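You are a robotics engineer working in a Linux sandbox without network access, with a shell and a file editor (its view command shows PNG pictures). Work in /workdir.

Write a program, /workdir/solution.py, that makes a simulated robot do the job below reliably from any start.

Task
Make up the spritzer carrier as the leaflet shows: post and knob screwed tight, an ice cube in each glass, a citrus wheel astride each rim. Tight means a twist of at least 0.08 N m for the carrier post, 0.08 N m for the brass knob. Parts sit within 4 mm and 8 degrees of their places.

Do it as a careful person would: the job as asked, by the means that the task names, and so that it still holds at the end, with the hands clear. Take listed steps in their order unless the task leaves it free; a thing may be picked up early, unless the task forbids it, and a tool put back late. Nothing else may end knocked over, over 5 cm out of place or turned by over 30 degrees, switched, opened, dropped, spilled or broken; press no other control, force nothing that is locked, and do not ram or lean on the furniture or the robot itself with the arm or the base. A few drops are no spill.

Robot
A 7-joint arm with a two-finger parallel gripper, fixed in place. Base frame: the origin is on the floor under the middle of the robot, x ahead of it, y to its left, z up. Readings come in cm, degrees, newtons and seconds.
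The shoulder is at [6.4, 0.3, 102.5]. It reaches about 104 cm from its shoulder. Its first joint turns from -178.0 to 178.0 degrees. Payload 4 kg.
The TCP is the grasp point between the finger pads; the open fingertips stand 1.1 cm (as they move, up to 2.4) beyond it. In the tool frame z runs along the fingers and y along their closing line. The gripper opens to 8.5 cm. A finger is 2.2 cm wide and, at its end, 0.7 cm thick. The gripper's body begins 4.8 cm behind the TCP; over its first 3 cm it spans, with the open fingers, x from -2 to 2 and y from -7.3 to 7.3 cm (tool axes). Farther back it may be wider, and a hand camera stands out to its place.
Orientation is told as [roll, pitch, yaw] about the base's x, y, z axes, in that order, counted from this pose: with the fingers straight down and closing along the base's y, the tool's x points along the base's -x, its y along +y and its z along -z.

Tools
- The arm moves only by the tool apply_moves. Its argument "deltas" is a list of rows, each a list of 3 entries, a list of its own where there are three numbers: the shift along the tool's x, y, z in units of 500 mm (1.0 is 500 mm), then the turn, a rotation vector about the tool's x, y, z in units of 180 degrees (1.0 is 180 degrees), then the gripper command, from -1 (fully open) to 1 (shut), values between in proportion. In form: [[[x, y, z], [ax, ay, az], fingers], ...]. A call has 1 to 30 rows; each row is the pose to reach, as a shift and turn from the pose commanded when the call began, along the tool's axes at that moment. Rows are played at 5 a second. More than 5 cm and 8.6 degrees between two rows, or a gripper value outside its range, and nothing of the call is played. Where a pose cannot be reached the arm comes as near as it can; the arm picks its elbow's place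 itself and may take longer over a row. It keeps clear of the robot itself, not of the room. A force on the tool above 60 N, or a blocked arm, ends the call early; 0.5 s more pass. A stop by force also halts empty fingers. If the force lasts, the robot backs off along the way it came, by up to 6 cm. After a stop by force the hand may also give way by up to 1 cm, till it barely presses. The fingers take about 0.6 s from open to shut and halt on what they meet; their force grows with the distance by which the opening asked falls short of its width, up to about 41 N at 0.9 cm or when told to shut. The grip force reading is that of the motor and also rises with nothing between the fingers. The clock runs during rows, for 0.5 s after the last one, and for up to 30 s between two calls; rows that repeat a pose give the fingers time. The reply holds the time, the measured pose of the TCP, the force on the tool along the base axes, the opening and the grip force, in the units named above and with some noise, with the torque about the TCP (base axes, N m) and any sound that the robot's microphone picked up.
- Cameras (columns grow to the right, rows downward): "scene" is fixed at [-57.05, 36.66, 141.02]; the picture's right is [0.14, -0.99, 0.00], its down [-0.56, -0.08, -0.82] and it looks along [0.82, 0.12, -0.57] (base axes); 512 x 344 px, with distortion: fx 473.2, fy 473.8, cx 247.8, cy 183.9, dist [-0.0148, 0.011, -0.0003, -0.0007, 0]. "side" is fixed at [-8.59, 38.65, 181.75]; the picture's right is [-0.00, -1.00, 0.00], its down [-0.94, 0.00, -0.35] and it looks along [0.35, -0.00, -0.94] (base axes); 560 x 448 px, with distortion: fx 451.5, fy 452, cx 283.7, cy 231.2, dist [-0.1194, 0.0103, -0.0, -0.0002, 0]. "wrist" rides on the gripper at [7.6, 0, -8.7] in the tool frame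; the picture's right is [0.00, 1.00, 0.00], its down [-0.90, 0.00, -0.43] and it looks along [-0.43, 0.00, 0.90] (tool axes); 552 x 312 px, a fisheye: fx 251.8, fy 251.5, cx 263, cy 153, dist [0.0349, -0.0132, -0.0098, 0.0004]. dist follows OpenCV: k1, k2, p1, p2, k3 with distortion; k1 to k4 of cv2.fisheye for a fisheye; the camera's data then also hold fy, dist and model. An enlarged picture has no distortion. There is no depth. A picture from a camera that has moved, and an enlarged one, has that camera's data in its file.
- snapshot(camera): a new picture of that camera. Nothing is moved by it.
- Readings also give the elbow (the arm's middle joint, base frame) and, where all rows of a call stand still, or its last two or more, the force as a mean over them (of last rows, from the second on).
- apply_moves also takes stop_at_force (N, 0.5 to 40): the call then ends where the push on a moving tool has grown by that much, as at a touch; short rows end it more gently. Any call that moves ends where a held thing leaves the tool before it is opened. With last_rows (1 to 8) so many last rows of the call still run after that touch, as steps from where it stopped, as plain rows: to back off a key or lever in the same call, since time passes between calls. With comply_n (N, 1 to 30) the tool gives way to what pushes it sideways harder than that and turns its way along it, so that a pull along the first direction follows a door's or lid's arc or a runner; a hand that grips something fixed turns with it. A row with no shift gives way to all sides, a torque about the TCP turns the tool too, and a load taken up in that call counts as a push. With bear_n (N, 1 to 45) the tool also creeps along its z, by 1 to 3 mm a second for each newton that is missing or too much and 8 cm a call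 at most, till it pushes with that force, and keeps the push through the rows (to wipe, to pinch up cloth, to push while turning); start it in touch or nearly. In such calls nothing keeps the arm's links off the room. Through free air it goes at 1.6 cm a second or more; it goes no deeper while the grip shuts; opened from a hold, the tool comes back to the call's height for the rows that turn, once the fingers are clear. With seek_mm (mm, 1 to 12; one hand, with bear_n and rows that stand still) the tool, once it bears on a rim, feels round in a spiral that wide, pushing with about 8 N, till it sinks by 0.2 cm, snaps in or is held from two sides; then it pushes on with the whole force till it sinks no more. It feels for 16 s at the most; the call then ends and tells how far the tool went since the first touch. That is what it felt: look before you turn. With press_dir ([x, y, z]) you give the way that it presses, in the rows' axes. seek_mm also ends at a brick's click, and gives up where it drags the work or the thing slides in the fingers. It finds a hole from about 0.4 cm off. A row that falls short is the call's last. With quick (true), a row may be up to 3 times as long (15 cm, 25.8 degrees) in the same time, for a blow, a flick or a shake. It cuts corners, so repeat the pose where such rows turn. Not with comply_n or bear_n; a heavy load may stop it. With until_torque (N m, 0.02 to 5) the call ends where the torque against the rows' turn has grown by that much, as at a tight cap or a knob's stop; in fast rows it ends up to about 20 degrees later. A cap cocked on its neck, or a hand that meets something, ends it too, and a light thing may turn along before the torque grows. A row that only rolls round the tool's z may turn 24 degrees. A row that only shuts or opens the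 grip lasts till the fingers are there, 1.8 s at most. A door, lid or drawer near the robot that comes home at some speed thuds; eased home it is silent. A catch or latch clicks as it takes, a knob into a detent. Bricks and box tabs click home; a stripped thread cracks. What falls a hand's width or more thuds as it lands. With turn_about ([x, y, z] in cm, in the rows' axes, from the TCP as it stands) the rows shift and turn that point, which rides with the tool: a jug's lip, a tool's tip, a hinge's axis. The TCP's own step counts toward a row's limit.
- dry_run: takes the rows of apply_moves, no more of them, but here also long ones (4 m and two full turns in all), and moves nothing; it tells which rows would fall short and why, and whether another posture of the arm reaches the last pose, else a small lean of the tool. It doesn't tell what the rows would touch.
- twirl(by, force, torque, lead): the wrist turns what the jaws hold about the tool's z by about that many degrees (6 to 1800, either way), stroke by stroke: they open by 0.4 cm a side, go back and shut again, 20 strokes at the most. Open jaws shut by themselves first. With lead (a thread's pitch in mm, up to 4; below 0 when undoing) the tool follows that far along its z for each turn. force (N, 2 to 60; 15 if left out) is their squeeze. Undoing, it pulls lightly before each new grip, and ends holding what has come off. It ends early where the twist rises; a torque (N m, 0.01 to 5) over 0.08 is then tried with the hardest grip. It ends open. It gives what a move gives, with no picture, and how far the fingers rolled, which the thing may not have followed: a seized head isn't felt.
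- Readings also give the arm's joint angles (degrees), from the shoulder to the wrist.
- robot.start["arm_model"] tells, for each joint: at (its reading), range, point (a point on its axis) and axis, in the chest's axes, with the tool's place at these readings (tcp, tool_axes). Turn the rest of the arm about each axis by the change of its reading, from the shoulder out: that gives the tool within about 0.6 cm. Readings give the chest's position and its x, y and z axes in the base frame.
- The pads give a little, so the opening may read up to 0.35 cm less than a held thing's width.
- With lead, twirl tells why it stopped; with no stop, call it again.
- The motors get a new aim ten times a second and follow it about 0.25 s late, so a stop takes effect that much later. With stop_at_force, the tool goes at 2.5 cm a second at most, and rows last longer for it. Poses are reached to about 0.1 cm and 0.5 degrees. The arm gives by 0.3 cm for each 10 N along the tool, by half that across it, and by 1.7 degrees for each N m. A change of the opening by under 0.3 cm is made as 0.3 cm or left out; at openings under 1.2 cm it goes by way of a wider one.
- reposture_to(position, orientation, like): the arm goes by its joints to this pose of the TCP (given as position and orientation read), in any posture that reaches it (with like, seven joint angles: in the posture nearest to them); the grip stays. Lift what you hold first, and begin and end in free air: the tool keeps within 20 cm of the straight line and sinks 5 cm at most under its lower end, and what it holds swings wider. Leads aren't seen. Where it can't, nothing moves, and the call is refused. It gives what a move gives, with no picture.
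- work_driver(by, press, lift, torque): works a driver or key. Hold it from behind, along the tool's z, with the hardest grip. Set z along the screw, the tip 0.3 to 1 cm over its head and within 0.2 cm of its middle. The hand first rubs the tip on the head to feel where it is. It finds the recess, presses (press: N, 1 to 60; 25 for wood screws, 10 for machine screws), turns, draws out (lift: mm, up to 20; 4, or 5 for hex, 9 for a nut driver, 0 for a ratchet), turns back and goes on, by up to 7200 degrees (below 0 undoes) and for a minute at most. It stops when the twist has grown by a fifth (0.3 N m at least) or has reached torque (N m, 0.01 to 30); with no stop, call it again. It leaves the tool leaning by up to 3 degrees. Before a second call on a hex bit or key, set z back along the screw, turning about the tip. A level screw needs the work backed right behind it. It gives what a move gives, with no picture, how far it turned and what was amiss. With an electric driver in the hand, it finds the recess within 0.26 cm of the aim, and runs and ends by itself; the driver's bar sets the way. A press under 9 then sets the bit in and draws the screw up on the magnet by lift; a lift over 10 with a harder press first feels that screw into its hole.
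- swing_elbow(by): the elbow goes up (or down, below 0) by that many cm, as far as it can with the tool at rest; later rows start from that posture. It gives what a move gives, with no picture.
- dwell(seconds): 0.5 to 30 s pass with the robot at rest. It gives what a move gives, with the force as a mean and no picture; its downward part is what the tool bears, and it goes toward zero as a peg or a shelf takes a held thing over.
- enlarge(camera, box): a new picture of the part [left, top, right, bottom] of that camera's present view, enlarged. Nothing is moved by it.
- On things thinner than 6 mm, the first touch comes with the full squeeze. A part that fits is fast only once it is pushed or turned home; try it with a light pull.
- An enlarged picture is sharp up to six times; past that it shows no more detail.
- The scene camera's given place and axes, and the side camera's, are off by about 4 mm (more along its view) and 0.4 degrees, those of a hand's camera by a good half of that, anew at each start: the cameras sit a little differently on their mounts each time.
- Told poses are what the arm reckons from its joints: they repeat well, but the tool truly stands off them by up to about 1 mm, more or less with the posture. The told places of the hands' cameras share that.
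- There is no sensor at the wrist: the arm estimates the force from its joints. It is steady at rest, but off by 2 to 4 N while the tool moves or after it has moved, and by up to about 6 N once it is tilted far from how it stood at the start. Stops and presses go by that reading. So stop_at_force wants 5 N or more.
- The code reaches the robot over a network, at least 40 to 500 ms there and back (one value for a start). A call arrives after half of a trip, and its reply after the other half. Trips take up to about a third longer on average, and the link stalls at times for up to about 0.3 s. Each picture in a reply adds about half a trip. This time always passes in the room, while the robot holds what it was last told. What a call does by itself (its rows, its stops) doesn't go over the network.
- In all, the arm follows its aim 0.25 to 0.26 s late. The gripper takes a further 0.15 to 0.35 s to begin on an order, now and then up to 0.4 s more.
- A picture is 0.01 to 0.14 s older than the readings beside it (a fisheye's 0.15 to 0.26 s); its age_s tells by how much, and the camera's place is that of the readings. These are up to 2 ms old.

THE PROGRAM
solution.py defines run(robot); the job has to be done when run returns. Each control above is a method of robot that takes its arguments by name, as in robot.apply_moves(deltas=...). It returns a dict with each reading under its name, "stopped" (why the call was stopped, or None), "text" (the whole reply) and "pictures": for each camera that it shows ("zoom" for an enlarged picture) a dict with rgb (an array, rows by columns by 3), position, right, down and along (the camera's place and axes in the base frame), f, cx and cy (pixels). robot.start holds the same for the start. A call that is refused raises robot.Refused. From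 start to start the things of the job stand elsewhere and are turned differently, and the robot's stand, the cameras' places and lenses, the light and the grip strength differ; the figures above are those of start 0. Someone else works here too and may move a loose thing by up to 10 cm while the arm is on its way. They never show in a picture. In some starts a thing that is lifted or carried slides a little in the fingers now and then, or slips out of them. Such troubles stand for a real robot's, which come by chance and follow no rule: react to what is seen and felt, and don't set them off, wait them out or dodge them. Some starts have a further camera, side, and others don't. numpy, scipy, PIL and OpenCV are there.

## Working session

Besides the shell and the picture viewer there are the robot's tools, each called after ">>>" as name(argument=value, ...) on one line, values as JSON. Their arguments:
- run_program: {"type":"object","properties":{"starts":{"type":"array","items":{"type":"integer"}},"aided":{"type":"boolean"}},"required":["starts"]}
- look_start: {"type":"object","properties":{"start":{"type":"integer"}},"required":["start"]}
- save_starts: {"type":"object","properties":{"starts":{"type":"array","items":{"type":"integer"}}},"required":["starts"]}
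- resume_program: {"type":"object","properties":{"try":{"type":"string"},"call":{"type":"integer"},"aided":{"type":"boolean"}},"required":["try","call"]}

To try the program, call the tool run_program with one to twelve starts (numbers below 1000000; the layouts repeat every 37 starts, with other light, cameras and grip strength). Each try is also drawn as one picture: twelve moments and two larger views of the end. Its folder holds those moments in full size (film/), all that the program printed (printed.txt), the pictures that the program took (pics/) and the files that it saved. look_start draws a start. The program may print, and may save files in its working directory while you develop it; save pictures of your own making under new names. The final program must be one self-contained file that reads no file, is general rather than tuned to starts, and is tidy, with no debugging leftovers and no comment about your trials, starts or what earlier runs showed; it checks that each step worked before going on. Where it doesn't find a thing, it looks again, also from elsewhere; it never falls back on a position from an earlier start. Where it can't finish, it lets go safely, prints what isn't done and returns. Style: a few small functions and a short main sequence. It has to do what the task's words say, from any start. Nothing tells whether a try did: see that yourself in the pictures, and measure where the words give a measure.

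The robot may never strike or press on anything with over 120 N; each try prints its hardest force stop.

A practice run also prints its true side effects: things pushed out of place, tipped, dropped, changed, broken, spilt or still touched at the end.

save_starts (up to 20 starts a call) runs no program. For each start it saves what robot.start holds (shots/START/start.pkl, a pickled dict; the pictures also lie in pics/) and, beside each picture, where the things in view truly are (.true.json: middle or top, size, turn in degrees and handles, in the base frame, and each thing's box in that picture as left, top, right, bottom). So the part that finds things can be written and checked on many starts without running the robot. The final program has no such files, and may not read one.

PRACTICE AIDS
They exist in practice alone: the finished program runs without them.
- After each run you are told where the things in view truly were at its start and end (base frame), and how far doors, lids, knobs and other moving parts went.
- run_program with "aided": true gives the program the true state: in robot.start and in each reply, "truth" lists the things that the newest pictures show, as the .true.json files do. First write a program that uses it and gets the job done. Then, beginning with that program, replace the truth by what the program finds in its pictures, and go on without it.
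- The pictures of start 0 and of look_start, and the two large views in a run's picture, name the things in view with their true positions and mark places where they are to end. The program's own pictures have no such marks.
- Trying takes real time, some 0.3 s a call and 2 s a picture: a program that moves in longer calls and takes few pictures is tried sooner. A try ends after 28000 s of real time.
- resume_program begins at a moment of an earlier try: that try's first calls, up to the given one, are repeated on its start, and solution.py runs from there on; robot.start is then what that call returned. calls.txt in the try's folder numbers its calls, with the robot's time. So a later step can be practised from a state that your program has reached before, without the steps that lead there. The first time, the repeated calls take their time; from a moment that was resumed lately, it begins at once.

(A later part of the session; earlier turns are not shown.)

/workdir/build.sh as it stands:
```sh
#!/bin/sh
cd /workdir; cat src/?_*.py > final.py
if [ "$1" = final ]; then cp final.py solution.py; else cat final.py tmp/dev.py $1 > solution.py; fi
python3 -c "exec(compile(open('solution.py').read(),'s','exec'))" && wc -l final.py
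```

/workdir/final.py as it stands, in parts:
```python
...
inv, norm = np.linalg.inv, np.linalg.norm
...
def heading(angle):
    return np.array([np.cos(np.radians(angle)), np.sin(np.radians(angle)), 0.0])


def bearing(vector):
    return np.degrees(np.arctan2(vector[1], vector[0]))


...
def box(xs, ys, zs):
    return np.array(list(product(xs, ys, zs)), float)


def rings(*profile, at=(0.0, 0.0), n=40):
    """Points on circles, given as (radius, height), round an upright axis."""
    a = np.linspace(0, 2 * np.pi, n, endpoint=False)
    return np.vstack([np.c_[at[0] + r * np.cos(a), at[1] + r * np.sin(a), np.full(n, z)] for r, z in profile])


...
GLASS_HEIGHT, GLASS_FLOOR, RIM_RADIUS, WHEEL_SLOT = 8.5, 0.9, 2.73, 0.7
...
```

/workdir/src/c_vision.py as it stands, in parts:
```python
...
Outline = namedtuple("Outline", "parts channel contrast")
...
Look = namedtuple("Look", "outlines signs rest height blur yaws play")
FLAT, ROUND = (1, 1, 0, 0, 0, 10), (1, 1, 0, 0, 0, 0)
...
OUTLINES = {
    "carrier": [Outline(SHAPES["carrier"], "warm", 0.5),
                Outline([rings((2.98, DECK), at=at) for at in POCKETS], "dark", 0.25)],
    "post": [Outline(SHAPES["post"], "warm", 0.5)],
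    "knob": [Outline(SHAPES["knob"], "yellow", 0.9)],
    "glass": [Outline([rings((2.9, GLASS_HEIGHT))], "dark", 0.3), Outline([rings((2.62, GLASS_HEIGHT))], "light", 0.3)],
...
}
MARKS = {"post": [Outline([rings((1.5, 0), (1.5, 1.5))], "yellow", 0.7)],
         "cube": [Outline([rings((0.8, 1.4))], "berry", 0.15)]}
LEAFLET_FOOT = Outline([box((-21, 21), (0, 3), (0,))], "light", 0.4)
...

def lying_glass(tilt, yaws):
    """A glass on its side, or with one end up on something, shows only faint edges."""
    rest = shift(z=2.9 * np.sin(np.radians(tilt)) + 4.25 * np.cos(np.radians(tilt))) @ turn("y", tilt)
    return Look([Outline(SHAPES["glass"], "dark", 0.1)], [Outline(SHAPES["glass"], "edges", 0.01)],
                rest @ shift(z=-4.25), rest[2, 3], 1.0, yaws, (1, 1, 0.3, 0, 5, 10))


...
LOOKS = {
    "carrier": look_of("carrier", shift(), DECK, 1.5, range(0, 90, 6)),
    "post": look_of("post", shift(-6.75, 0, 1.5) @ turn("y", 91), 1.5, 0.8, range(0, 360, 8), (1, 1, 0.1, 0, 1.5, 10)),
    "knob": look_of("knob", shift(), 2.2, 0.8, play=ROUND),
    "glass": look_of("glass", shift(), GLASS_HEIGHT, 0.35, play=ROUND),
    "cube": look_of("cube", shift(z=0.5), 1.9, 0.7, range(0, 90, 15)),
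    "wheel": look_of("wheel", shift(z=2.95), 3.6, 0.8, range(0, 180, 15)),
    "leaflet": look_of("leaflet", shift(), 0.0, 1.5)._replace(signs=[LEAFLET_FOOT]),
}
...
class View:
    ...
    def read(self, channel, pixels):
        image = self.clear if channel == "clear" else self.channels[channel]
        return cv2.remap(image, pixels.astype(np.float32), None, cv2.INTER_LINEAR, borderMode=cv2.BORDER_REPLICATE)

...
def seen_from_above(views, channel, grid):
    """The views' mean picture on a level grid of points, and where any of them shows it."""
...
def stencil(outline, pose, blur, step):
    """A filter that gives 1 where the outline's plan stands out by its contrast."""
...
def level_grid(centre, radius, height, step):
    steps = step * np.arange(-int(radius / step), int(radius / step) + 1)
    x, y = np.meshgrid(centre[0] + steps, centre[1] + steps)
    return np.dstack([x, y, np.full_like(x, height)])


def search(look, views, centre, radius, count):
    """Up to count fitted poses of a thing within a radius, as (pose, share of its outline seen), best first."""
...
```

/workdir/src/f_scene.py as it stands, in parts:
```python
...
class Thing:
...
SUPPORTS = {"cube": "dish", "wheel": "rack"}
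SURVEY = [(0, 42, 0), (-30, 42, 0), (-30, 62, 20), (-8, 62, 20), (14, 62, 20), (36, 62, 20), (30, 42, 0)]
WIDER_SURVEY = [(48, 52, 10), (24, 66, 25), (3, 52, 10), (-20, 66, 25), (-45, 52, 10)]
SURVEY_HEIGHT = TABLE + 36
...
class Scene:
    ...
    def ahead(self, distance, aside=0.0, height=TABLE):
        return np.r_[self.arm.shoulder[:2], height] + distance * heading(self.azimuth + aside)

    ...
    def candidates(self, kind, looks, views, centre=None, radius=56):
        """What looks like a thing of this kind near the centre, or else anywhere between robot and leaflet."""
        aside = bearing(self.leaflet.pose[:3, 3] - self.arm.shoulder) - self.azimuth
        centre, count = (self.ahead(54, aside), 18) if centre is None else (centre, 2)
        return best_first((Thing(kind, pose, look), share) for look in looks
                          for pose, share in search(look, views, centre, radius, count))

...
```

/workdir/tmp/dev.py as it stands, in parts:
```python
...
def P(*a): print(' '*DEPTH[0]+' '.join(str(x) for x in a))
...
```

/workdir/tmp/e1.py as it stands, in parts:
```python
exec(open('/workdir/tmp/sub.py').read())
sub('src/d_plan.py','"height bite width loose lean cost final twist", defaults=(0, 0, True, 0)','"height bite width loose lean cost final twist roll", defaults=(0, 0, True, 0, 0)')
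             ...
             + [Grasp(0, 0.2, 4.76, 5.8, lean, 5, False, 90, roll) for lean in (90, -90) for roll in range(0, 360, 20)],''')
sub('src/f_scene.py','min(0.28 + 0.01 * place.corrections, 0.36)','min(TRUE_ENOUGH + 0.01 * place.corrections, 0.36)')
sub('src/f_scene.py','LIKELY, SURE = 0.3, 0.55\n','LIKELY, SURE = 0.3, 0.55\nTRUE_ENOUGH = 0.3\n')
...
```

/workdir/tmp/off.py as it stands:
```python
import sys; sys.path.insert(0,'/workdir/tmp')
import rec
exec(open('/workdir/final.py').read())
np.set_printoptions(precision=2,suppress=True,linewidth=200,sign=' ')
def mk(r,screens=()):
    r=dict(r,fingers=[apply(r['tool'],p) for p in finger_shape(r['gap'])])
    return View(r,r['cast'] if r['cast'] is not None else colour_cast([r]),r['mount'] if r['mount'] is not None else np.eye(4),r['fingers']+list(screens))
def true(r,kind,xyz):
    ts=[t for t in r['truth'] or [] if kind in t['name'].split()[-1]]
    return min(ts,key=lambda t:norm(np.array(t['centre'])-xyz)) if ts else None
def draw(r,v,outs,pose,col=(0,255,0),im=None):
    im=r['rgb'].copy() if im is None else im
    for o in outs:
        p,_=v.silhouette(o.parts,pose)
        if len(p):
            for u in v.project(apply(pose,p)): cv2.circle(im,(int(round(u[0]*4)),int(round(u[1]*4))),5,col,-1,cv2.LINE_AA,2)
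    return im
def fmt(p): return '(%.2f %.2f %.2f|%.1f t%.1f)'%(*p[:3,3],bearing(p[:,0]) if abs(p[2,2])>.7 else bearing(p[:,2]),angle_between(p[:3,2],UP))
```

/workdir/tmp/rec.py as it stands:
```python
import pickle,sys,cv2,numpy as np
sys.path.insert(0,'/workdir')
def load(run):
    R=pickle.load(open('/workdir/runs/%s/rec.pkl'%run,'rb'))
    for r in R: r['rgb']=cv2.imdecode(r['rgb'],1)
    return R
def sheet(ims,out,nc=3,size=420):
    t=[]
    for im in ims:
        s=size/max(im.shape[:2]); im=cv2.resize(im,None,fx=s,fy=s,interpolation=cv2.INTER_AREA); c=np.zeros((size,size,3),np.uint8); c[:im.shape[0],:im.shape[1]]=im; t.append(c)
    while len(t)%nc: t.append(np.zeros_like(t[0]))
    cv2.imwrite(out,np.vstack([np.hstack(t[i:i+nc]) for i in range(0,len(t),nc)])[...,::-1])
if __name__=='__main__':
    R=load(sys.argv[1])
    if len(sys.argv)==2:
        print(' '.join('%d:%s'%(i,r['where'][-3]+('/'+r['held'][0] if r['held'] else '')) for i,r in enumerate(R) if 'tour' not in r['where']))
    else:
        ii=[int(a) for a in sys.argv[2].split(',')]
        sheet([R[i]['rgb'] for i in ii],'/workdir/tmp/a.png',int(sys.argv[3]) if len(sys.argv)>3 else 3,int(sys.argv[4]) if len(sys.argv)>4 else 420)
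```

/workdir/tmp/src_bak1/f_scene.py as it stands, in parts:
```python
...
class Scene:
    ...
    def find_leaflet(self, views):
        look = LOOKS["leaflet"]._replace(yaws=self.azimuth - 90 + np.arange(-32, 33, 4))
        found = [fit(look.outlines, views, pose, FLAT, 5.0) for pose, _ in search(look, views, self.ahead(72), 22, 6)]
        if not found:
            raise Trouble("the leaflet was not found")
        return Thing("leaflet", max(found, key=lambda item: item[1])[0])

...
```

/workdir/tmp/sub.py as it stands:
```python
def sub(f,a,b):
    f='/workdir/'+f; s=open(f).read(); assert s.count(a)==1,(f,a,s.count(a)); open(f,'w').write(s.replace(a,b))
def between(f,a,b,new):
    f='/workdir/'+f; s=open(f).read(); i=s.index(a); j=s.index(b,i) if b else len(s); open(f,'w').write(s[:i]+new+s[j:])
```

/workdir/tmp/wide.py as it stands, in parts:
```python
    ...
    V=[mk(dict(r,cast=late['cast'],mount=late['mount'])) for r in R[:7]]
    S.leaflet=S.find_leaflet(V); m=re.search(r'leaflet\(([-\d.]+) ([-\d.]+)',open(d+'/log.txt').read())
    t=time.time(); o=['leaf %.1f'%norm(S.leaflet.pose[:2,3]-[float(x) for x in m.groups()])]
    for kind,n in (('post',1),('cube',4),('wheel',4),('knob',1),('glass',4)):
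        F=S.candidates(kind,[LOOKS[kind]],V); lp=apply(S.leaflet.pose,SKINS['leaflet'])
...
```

```bash
cd /workdir && cat > tmp/ring.py <<'E'
exec(open('/workdir/tmp/off.py').read())
import glob,os,time,re,types,json
seen={}
for d in sorted(glob.glob('/workdir/runs/0[3-7]*_start*'),reverse=True):
    s=int(d.split('start')[1])
    if s not in seen and os.path.exists(d+'/rec.pkl') and os.path.exists(d+'/log.txt') and open(d+'/log.txt').read(8).startswith('survey'): seen[s]=d
ring=rings((2.62,8.5),(2.9,8.5)).reshape(2,40,3)
RING=[Outline([np.vstack([ring[:,k-1],ring[:,k]]) for k in range(40)],'dark',.3)]
for s,d in list(sorted(seen.items()))[int(sys.argv[1])::2]:
    R=rec.load(os.path.basename(d))
    if len(R)<13: continue
    T=set()
    for f in glob.glob('/workdir/shots/%d/**/*.true.json'%(s%37),recursive=True):
        j=json.load(open(f)); j=j if isinstance(j,list) else j.get('things',j)
        T|={tuple(t['centre'][:2]) for t in j if 'glass' in t['name']}
    late=R[12]; az=bearing(R[0]['tool'][:3,3]-[6.4,.3,0]); c=np.array([6.4,.3,74])+54*heading(az)
    V=[mk(dict(r,cast=late['cast'],mount=late['mount'])) for r in R[:7]]
    grid=level_grid(c,60,82.5,.175); o=[]
    for signs in (LOOKS['glass'].signs,RING):
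        sc=np.min([cv2.filter2D((P:=seen_from_above(V,x.channel,grid))[0],-1,stencil(x,np.eye(4),.35,.175)) for x in signs],axis=0)*P[1]
        t=[]
        for g in T: m=norm(grid[...,:2]-g,axis=2); t.append(sc[m<.6].max()); sc[m<2.5]=0
        fa=[]
        for k in range(14): cell=np.unravel_index(sc.argmax(),sc.shape); fa.append(sc[cell]); sc[norm(grid-grid[cell],axis=2)<2.5]=0
        o.append('true %.2f %.2f false %.2f %.2f %.2f'%(min(t),max(t),fa[0],fa[3],fa[13]))
    print(s,*o,sep=' | ',flush=True)
E
(python3 tmp/ring.py 0 > tmp/w0.txt 2>&1 &  python3 tmp/ring.py 1 > tmp/w1.txt 2>&1; wait); sort -n tmp/w0.txt tmp/w1.txt
```

```text
7 | true 0.65 0.75 false 0.29 0.17 0.12 | true 1.34 1.50 false 0.74 0.60 0.40
9 | true 0.82 0.90 false 0.24 0.15 0.12 | true 1.57 1.78 false 0.85 0.59 0.40
38 | true 0.76 1.18 false 0.19 0.16 0.12 | true 1.58 2.30 false 0.64 0.49 0.37
45 | true 0.72 0.91 false 0.23 0.19 0.12 | true 1.52 1.85 false 0.83 0.56 0.43
54 | true 0.86 0.97 false 0.31 0.19 0.13 | true 1.77 1.92 false 0.74 0.58 0.39
59 | true 0.92 1.02 false 0.25 0.15 0.12 | true 1.73 2.00 false 0.81 0.62 0.45
61 | true 0.85 1.12 false 0.28 0.16 0.12 | true 1.65 2.25 false 0.68 0.52 0.36
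63 | true 0.76 1.15 false 0.27 0.16 0.12 | true 1.62 2.28 false 0.84 0.62 0.38
66 | true 0.77 0.96 false 0.39 0.23 0.16 | true 1.56 1.92 false 0.77 0.67 0.51
67 | true 0.58 0.84 false 0.22 0.16 0.12 | true 1.18 1.75 false 0.65 0.42 0.36
84 | true 0.98 1.42 false 0.23 0.15 0.12 | true 2.15 2.67 false 0.57 0.48 0.39
85 | true 1.03 1.14 false 0.18 0.16 0.12 | true 2.03 2.32 false 0.67 0.60 0.41
86 | true 0.61 0.79 false 0.19 0.15 0.11 | true 1.24 1.60 false 0.62 0.48 0.34
87 | true 1.05 1.28 false 0.23 0.18 0.12 | true 2.07 2.48 false 0.67 0.52 0.39
88 | true 0.90 1.10 false 0.29 0.18 0.13 | true 1.87 2.28 false 0.85 0.58 0.41
89 | true 0.78 0.95 false 0.26 0.16 0.12 | true 1.46 1.79 false 0.92 0.55 0.37
90 | true 0.63 0.87 false 0.24 0.16 0.12 | true 1.41 1.69 false 0.86 0.48 0.36
92 | true 1.03 1.21 false 0.54 0.36 0.23 | true 2.10 2.39 false 1.20 0.78 0.54
111 | true 0.60 0.81 false 0.34 0.25 0.18 | true 1.25 1.59 false 0.89 0.80 0.48
112 | true 0.74 1.02 false 0.16 0.14 0.11 | true 1.51 1.93 false 0.81 0.53 0.37
113 | true 0.70 1.00 false 0.39 0.32 0.19 | true 1.36 1.99 false 0.91 0.75 0.56
114 | true 0.38 1.27 false 0.53 0.31 0.20 | true 1.29 2.53 false 1.20 0.84 0.51
115 | true 0.63 0.99 false 0.20 0.19 0.13 | true 1.46 1.88 false 0.66 0.56 0.48
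116 | true 1.15 1.45 false 0.26 0.19 0.13 | true 2.31 2.75 false 0.81 0.69 0.43
117 | true 0.86 1.04 false 0.18 0.16 0.12 | true 1.62 2.14 false 0.74 0.61 0.38
118 | true 0.96 1.12 false 0.25 0.18 0.15 | true 1.89 2.19 false 0.78 0.62 0.48
120 | true 1.05 1.34 false 0.26 0.16 0.13 | true 2.10 2.62 false 0.74 0.51 0.42
130 | true 0.99 1.25 false 0.21 0.17 0.14 | true 1.98 2.45 false 0.87 0.58 0.46
131 | true 0.94 1.08 false 0.26 0.17 0.12 | true 1.92 1.98 false 1.13 0.60 0.40
132 | true 1.05 1.43 false 0.25 0.20 0.13 | true 2.26 2.71 false 0.71 0.58 0.44
134 | true 1.00 1.38 false 0.22 0.16 0.13 | true 1.92 2.64 false 0.82 0.55 0.39
136 | true 0.67 1.01 false 0.22 0.17 0.12 | true 1.39 1.85 false 0.76 0.64 0.43
138 | true 0.89 1.06 false 0.17 0.16 0.11 | true 1.96 2.07 false 0.60 0.47 0.39
139 | true 0.99 1.51 false 0.21 0.19 0.13 | true 2.05 3.08 false 0.60 0.58 0.40
142 | true 0.67 0.84 false 0.39 0.33 0.21 | true 1.47 1.67 false 0.86 0.68 0.55
143 | true 1.03 1.25 false 0.50 0.34 0.22 | true 1.94 2.39 false 0.94 0.77 0.54
144 | true 0.87 1.18 false 0.20 0.15 0.12 | true 1.80 2.44 false 0.82 0.58 0.39
145 | true 1.04 1.33 false 0.24 0.18 0.12 | true 2.03 2.62 false 0.90 0.65 0.45
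146 | true 0.68 1.09 false 0.20 0.16 0.12 | true 1.43 2.20 false 0.72 0.59 0.44
147 | true 0.77 1.12 false 0.22 0.16 0.12 | true 1.41 2.26 false 0.49 0.47 0.38
148 | true 0.99 1.30 false 0.41 0.31 0.20 | true 2.01 2.68 false 0.84 0.72 0.58
149 | true 0.68 0.80 false 0.19 0.14 0.11 | true 1.37 1.52 false 0.66 0.53 0.36
150 | true 0.55 1.04 false 0.39 0.31 0.22 | true 1.25 2.03 false 0.90 0.77 0.56
151 | true 0.09 0.69 false 0.43 0.32 0.17 | true 0.56 1.52 false 1.04 0.74 0.46
152 | true 0.04 1.07 false 0.27 0.20 0.14 | true 0.78 2.28 false 0.59 0.54 0.41
153 | true 0.72 1.01 false 0.27 0.15 0.12 | true 1.61 2.10 false 0.71 0.54 0.39
154 | true 0.85 1.02 false 0.29 0.15 0.12 | true 1.71 2.32 false 0.73 0.60 0.39
155 | true 0.81 0.93 false 0.31 0.21 0.17 | true 1.56 1.84 false 0.98 0.62 0.47
156 | true 0.80 1.08 false 0.32 0.19 0.13 | true 1.63 1.97 false 0.85 0.60 0.44
157 | true 0.64 0.77 false 0.21 0.16 0.12 | true 1.44 1.67 false 0.72 0.55 0.38
158 | true 0.88 1.08 false 0.21 0.15 0.13 | true 1.57 2.06 false 0.76 0.60 0.39
159 | true 0.54 0.72 false 0.23 0.16 0.11 | true 1.22 1.53 false 0.72 0.54 0.37
```

```bash
cd /workdir && python3 - <<'E'
exec(open('tmp/sub.py').read())
f='src/c_vision.py'
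between(f,"MARKS = {","def lying_glass",'''RIM = rings((2.62, GLASS_HEIGHT), (2.9, GLASS_HEIGHT)).reshape(2, -1, 3)
SIGNS = {
    **OUTLINES,
    "post": OUTLINES["post"] + [Outline([rings((1.5, 0), (1.5, 1.5))], "yellow", 0.7)],
    "glass": [Outline([RIM[:, [k - 1, k]].reshape(-1, 3) for k in range(RIM.shape[1])], "dark", 0.8)],
    "cube": OUTLINES["cube"] + [Outline([rings((0.8, 1.4))], "berry", 0.15)],
    "leaflet": [Outline([box((-21, 21), (0, 3), (0,))], "light", 0.4)],
}


def look_of(kind, rest, height, blur, yaws=(0,), play=FLAT):
    return Look(OUTLINES[kind], SIGNS[kind], rest, height, blur, yaws, play)


''')
sub(f,"._replace(signs=[LEAFLET_FOOT])","")
f='src/f_scene.py'
sub(f,"SURVEY = [(0, 42, 0), (-30, 42, 0), (-30, 62, 20), (-8, 62, 20), (14, 62, 20), (36, 62, 20), (30, 42, 0)]",
      "SURVEY = [(0, 37, 4), (-30, 40, 2), (-30, 62, 20), (-8, 62, 20), (14, 62, 20), (36, 62, 20), (30, 40, 2)]")
sub(f,"(-45, 52, 10)]","(-45, 52, 10), (-14, 34, 0), (14, 34, 0)]")
sub(f,"(self.ahead(54, aside), 18)","(self.ahead(54, aside), 20)")
E
./build.sh; sed -i "s#0\[3-6\]#0[3-7]#" tmp/wide.py; python3 - <<'E'
s=open('/workdir/tmp/wide.py').read()
s=s.replace("S.leaflet=S.find_leaflet(V); m=","S.leaflet=Thing('leaflet',search(LOOKS['leaflet']._replace(yaws=S.azimuth-90+np.arange(-32,33,2)),V,S.ahead(72),28,8)[0][0]); m=").replace("(('post',1),('cube',4),('wheel',4),('knob',1),('glass',4))","(('glass',4),)").replace("flush=True","flush=True,end=' | '")
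open('/workdir/tmp/wide3.py','w').write(s)
E
(python3 tmp/wide3.py 0 > tmp/w0.txt 2>&1 &  python3 tmp/wide3.py 1 > tmp/w1.txt 2>&1; wait); cat tmp/w0.txt tmp/w1.txt | sed 's/leaf 0\.[0-9] //g'; echo; grep -n -B14 -A1 "TROUBLE in track_carrier" runs/070_start149/log.txt | cut -c1-200; grep -n "judge cube\|^ *shake_ice\|====" runs/070_start149/log.txt | sed -n '7,62p' | cut -c1-120
```

```text
1500 final.py
7 g 0.90/0.26 | 38 g 0.93/0.16 | 54 g 0.93/0.32 | 61 g 0.94/0.43 | 66 g 0.90/0.32 | 84 g 0.96/0.41 | 86 g 0.90/0.27 | 88 g 0.95/0.28 | 90 g 0.92/0.26 | 111 leaf 10.4 g 0.91/0.39 | 113 g 0.90/0.41 | 115 g 0.94/0.28 | 117 g 0.95/0.30 | 120 g 0.94/0.42 | 131 g 0.95/0.29 | 134 g 0.91/0.28 | 138 g 0.93/0.29 | 142 g 0.95/0.32 | 144 g 0.94/0.20 | 146 g 0.93/0.42 | 148 g 0.96/0.29 | 150 g 0.90/0.41 | 152 g 0.82/0.38 | 154 g 0.94/0.33 | 156 g 0.94/0.28 | 158 g 0.95/0.41 | 9 g 0.94/0.47 | 45 g 0.95/0.27 | 59 g 0.95/0.47 | 63 g 0.95/0.37 | 67 leaf 10.4 g 0.90/0.14 | 85 g 0.93/0.33 | 87 g 0.93/0.34 | 89 g 0.92/0.23 | 92 g 0.96/0.30 | 112 g 0.93/0.35 | 114 g 0.81/0.35 | 116 g 0.96/0.39 | 118 g 0.93/0.37 | 130 g 0.93/0.47 | 132 g 0.96/0.50 | 136 g 0.95/0.50 | 139 g 0.92/0.22 | 143 g 0.91/0.30 | 145 g 0.92/0.48 | 147 g 0.92/0.26 | 149 g 0.95/0.23 | 151 g 0.72/0.38 | 153 g 0.89/0.26 | 155 g 0.93/0.43 | 157 g 0.93/0.48 | 159 g 0.92/0.24 | 
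740-  close_on glass (43.80 62.64 75.20|38.0 t0.0) cost 1.8 (6.7, 1.7, 5.8, 7.6, 5, 0.4166666666666667, True, 0, 0)
741-   #469 apply_m 8  t 1113.1 r483 [42.26, 60.59, 96.75] F [1.6, -1.7, -2.3] gap 8.51 0.1 q59,61,-2,19,4,94,-17 
742-   #470 apply_m 4  t 1114.5 r484 [43.23, 62.02, 91.12] F [1.3, -1.6, -1.6] gap 8.51 0.1 q59,66,-2,19,4,89,-17 
743-   #471 pic132 [191, 57, 334, 199]
744-   -> sight 0.89 [ 43.83  62.62  79.45] 
745-   #472 apply_m 2  t 1116.2 r485 [43.35, 62.16, 89.58] F [0.4, -0.7, -1.4] gap 7.64 0.2 q59,66,-2,21,4,87,-17 
746-   #473 apply_m 15 {'stop_at_force': 6} t 1119.8 r486 [43.79, 62.6, 82.15] F [0.4, -1.3, -0.6] gap 7.64 0.0 q58,69,-2,28,4,77,-17 
747-   #474 apply_m 5  t 1121.9 r487 [43.76, 62.63, 82.19] F [0.6, 0.0, 1.3] gap 5.8 25.7 q58,69,-2,28,4,77,-17 
748-  #475 apply_m 29  t 1128.3 r490 [43.79, 62.65, 86.4] F [-0.2, -1.0, -2.8] gap 5.8 25.7 q58,68,-2,22,3,83,-17 
749-  put 
750-   line_up 
751-    #476 apply_m 2  t 1129.3 r490 [43.85, 62.57, 87.25] F [-1.3, -1.3, -3.4] gap 5.8 25.8 q58,68,-2,22,3,85,-17 
752-    #477 pic133 [202, 61, 439, 298]
753-    search [] 2.8 45,57:0.20
754:    TROUBLE in track_carrier the carrier is no longer where it was
755-Looking again: the carrier is no longer where it was.
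349:fill ==== glass (35.20 55.95 75.20|38.0 t0.0)
376:fill ==== glass (41.91 47.42 75.20|37.9 t0.0)
405:fill ==== cube (43.69 62.53 76.10|38.1 t0.0)
432: -> judge cube True False q0.89,0.47,0.49  off [-0.13  0.6   0.    0.    0.    0.44] 
433: shake_ice 
460:  -> judge cube True False q0.82,0.64,0.36  off [ 0.2  -0.46  0.    0.    0.    0.47] 
464: -> judge cube True False q0.89,0.36,0.49  off [ 0.2  -0.48  0.    0.    0.    0.86] 
465: shake_ice 
491:  -> judge cube True False q0.89,0.47,0.48  off [-0.26  0.62  0.    0.    0.    1.6 ] 
495: -> judge cube True False q0.89,0.47,0.69  off [-0.26  0.62  0.    0.    0.    1.48] 
496: shake_ice 
523:  -> judge cube True False q0.89,0.42,0.44  off [-0.2   0.48  0.    0.    0.    1.36] 
527: -> judge cube True False q0.89,0.49,0.33  off [-0.19  0.48  0.    0.    0.    0.7 ] 
528: shake_ice 
554:  -> judge cube True False q0.89,0.53,0.56  off [-0.18  0.46  0.    0.    0.    1.  ] 
558: -> judge cube True False q0.89,0.60,0.51  off [-0.19  0.46  0.    0.    0.    1.21] 
559: shake_ice 
585:  -> judge cube True False q0.80,0.33,0.22  off [ 0.16 -0.59  0.    0.    0.    2.  ] 
589: -> judge cube True False q0.84,0.42,0.33  off [ 0.15 -0.6   0.    0.    0.    1.31] 
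590: shake_ice 
616:  -> judge cube True False q0.89,0.58,0.40  off [-0.15  0.67  0.    0.    0.    2.49] 
620: -> judge cube True False q0.89,0.43,0.28  off [-0.16  0.66  0.    0.    0.    2.24] 
621: shake_ice 
666: -> judge cube True False q0.83,0.31,0.41  off [-0.2   0.64  0.    0.    0.    2.25] 
668: -> judge cube False False q0.07,0.07,0.24  off [ -0.39  -0.69   0.     0.     0.   -30.98] 
670: -> judge cube False False q0.07,0.09,0.22  off [ -0.03   0.05   0.     0.     0.   -15.78] 
672: -> judge cube False False q0.07,0.04,0.04  off [ 0.05 -0.44  0.    0.    0.    6.1 ] 
674:fill ==== cube (43.75 62.56 76.10|38.0 t0.0)
675: shake_ice 
702:  -> judge cube True False q0.89,0.67,0.41  off [-0.17  0.57  0.    0.    0.    2.84] 
706: -> judge cube True False q0.87,0.51,0.36  off [-0.19  0.57  0.    0.    0.    2.76] 
707: shake_ice 
734:  -> judge cube True False q0.89,0.64,0.40  off [-0.07  0.49  0.    0.    0.    2.35] 
738: -> judge cube True False q0.89,0.73,0.40  off [-0.06  0.49  0.    0.    0.    2.81] 
739: shake_ice 
797: -> judge cube True False q0.89,0.80,0.38  off [ 0.    0.37  0.    0.    0.    2.36] 
799: -> judge cube False False q0.04,0.18,0.16  off [-0.13 -0.45  0.    0.    0.   32.96] 
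801: -> judge cube False False q0.20,0.13,0.28  off [  0.08  -0.06   0.     0.     0.   -25.04] 
803: -> judge cube False False q0.04,0.09,0.16  off [ -0.27   0.21   0.     0.     0.   -26.33] 
805:fill ==== cube (43.73 62.54 76.10|38.0 t0.0)
806: shake_ice 
832:  -> judge cube True False q0.89,0.73,0.36  off [-0.1   0.35  0.    0.    0.    2.11] 
836: -> judge cube True False q0.89,0.78,0.47  off [-0.11  0.38  0.    0.    0.    2.48] 
837: shake_ice 
864:  -> judge cube True True q0.89,0.87,0.87  off [ 0.07 -0.14  0.    0.    0.    2.42] 
868: -> judge cube True True q0.89,0.87,0.73  off [ 0.06 -0.16  0.    0.    0.    1.82] 
869:fill ==== cube (50.38 54.08 76.10|38.0 t0.0)
895: -> judge cube True True q0.89,0.78,0.89  off [-0.05  0.08  0.    0.    0.   -0.68] 
896:fill ==== cube (35.21 55.90 76.10|38.2 t0.0)
922: -> judge cube True False q0.89,0.44,0.37  off [-0.62 -0.01  0.    0.    0.   -0.28] 
923: shake_ice 
949:  -> judge cube True True q0.89,0.82,0.87  off [-0.03 -0.11  0.    0.    0.   -0.56] 
953: -> judge cube True True q0.89,0.89,0.89  off [-0.03 -0.11  0.    0.    0.    0.1 ] 
954:fill ==== cube (41.87 47.44 76.10|37.9 t0.0)
981: -> judge cube True True q0.89,0.87,0.85  off [-0.14  0.1   0.    0.    0.    0.61] 
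982:fill ==== lime wheel (44.01 65.31 83.00|83.1 t0.0)
```

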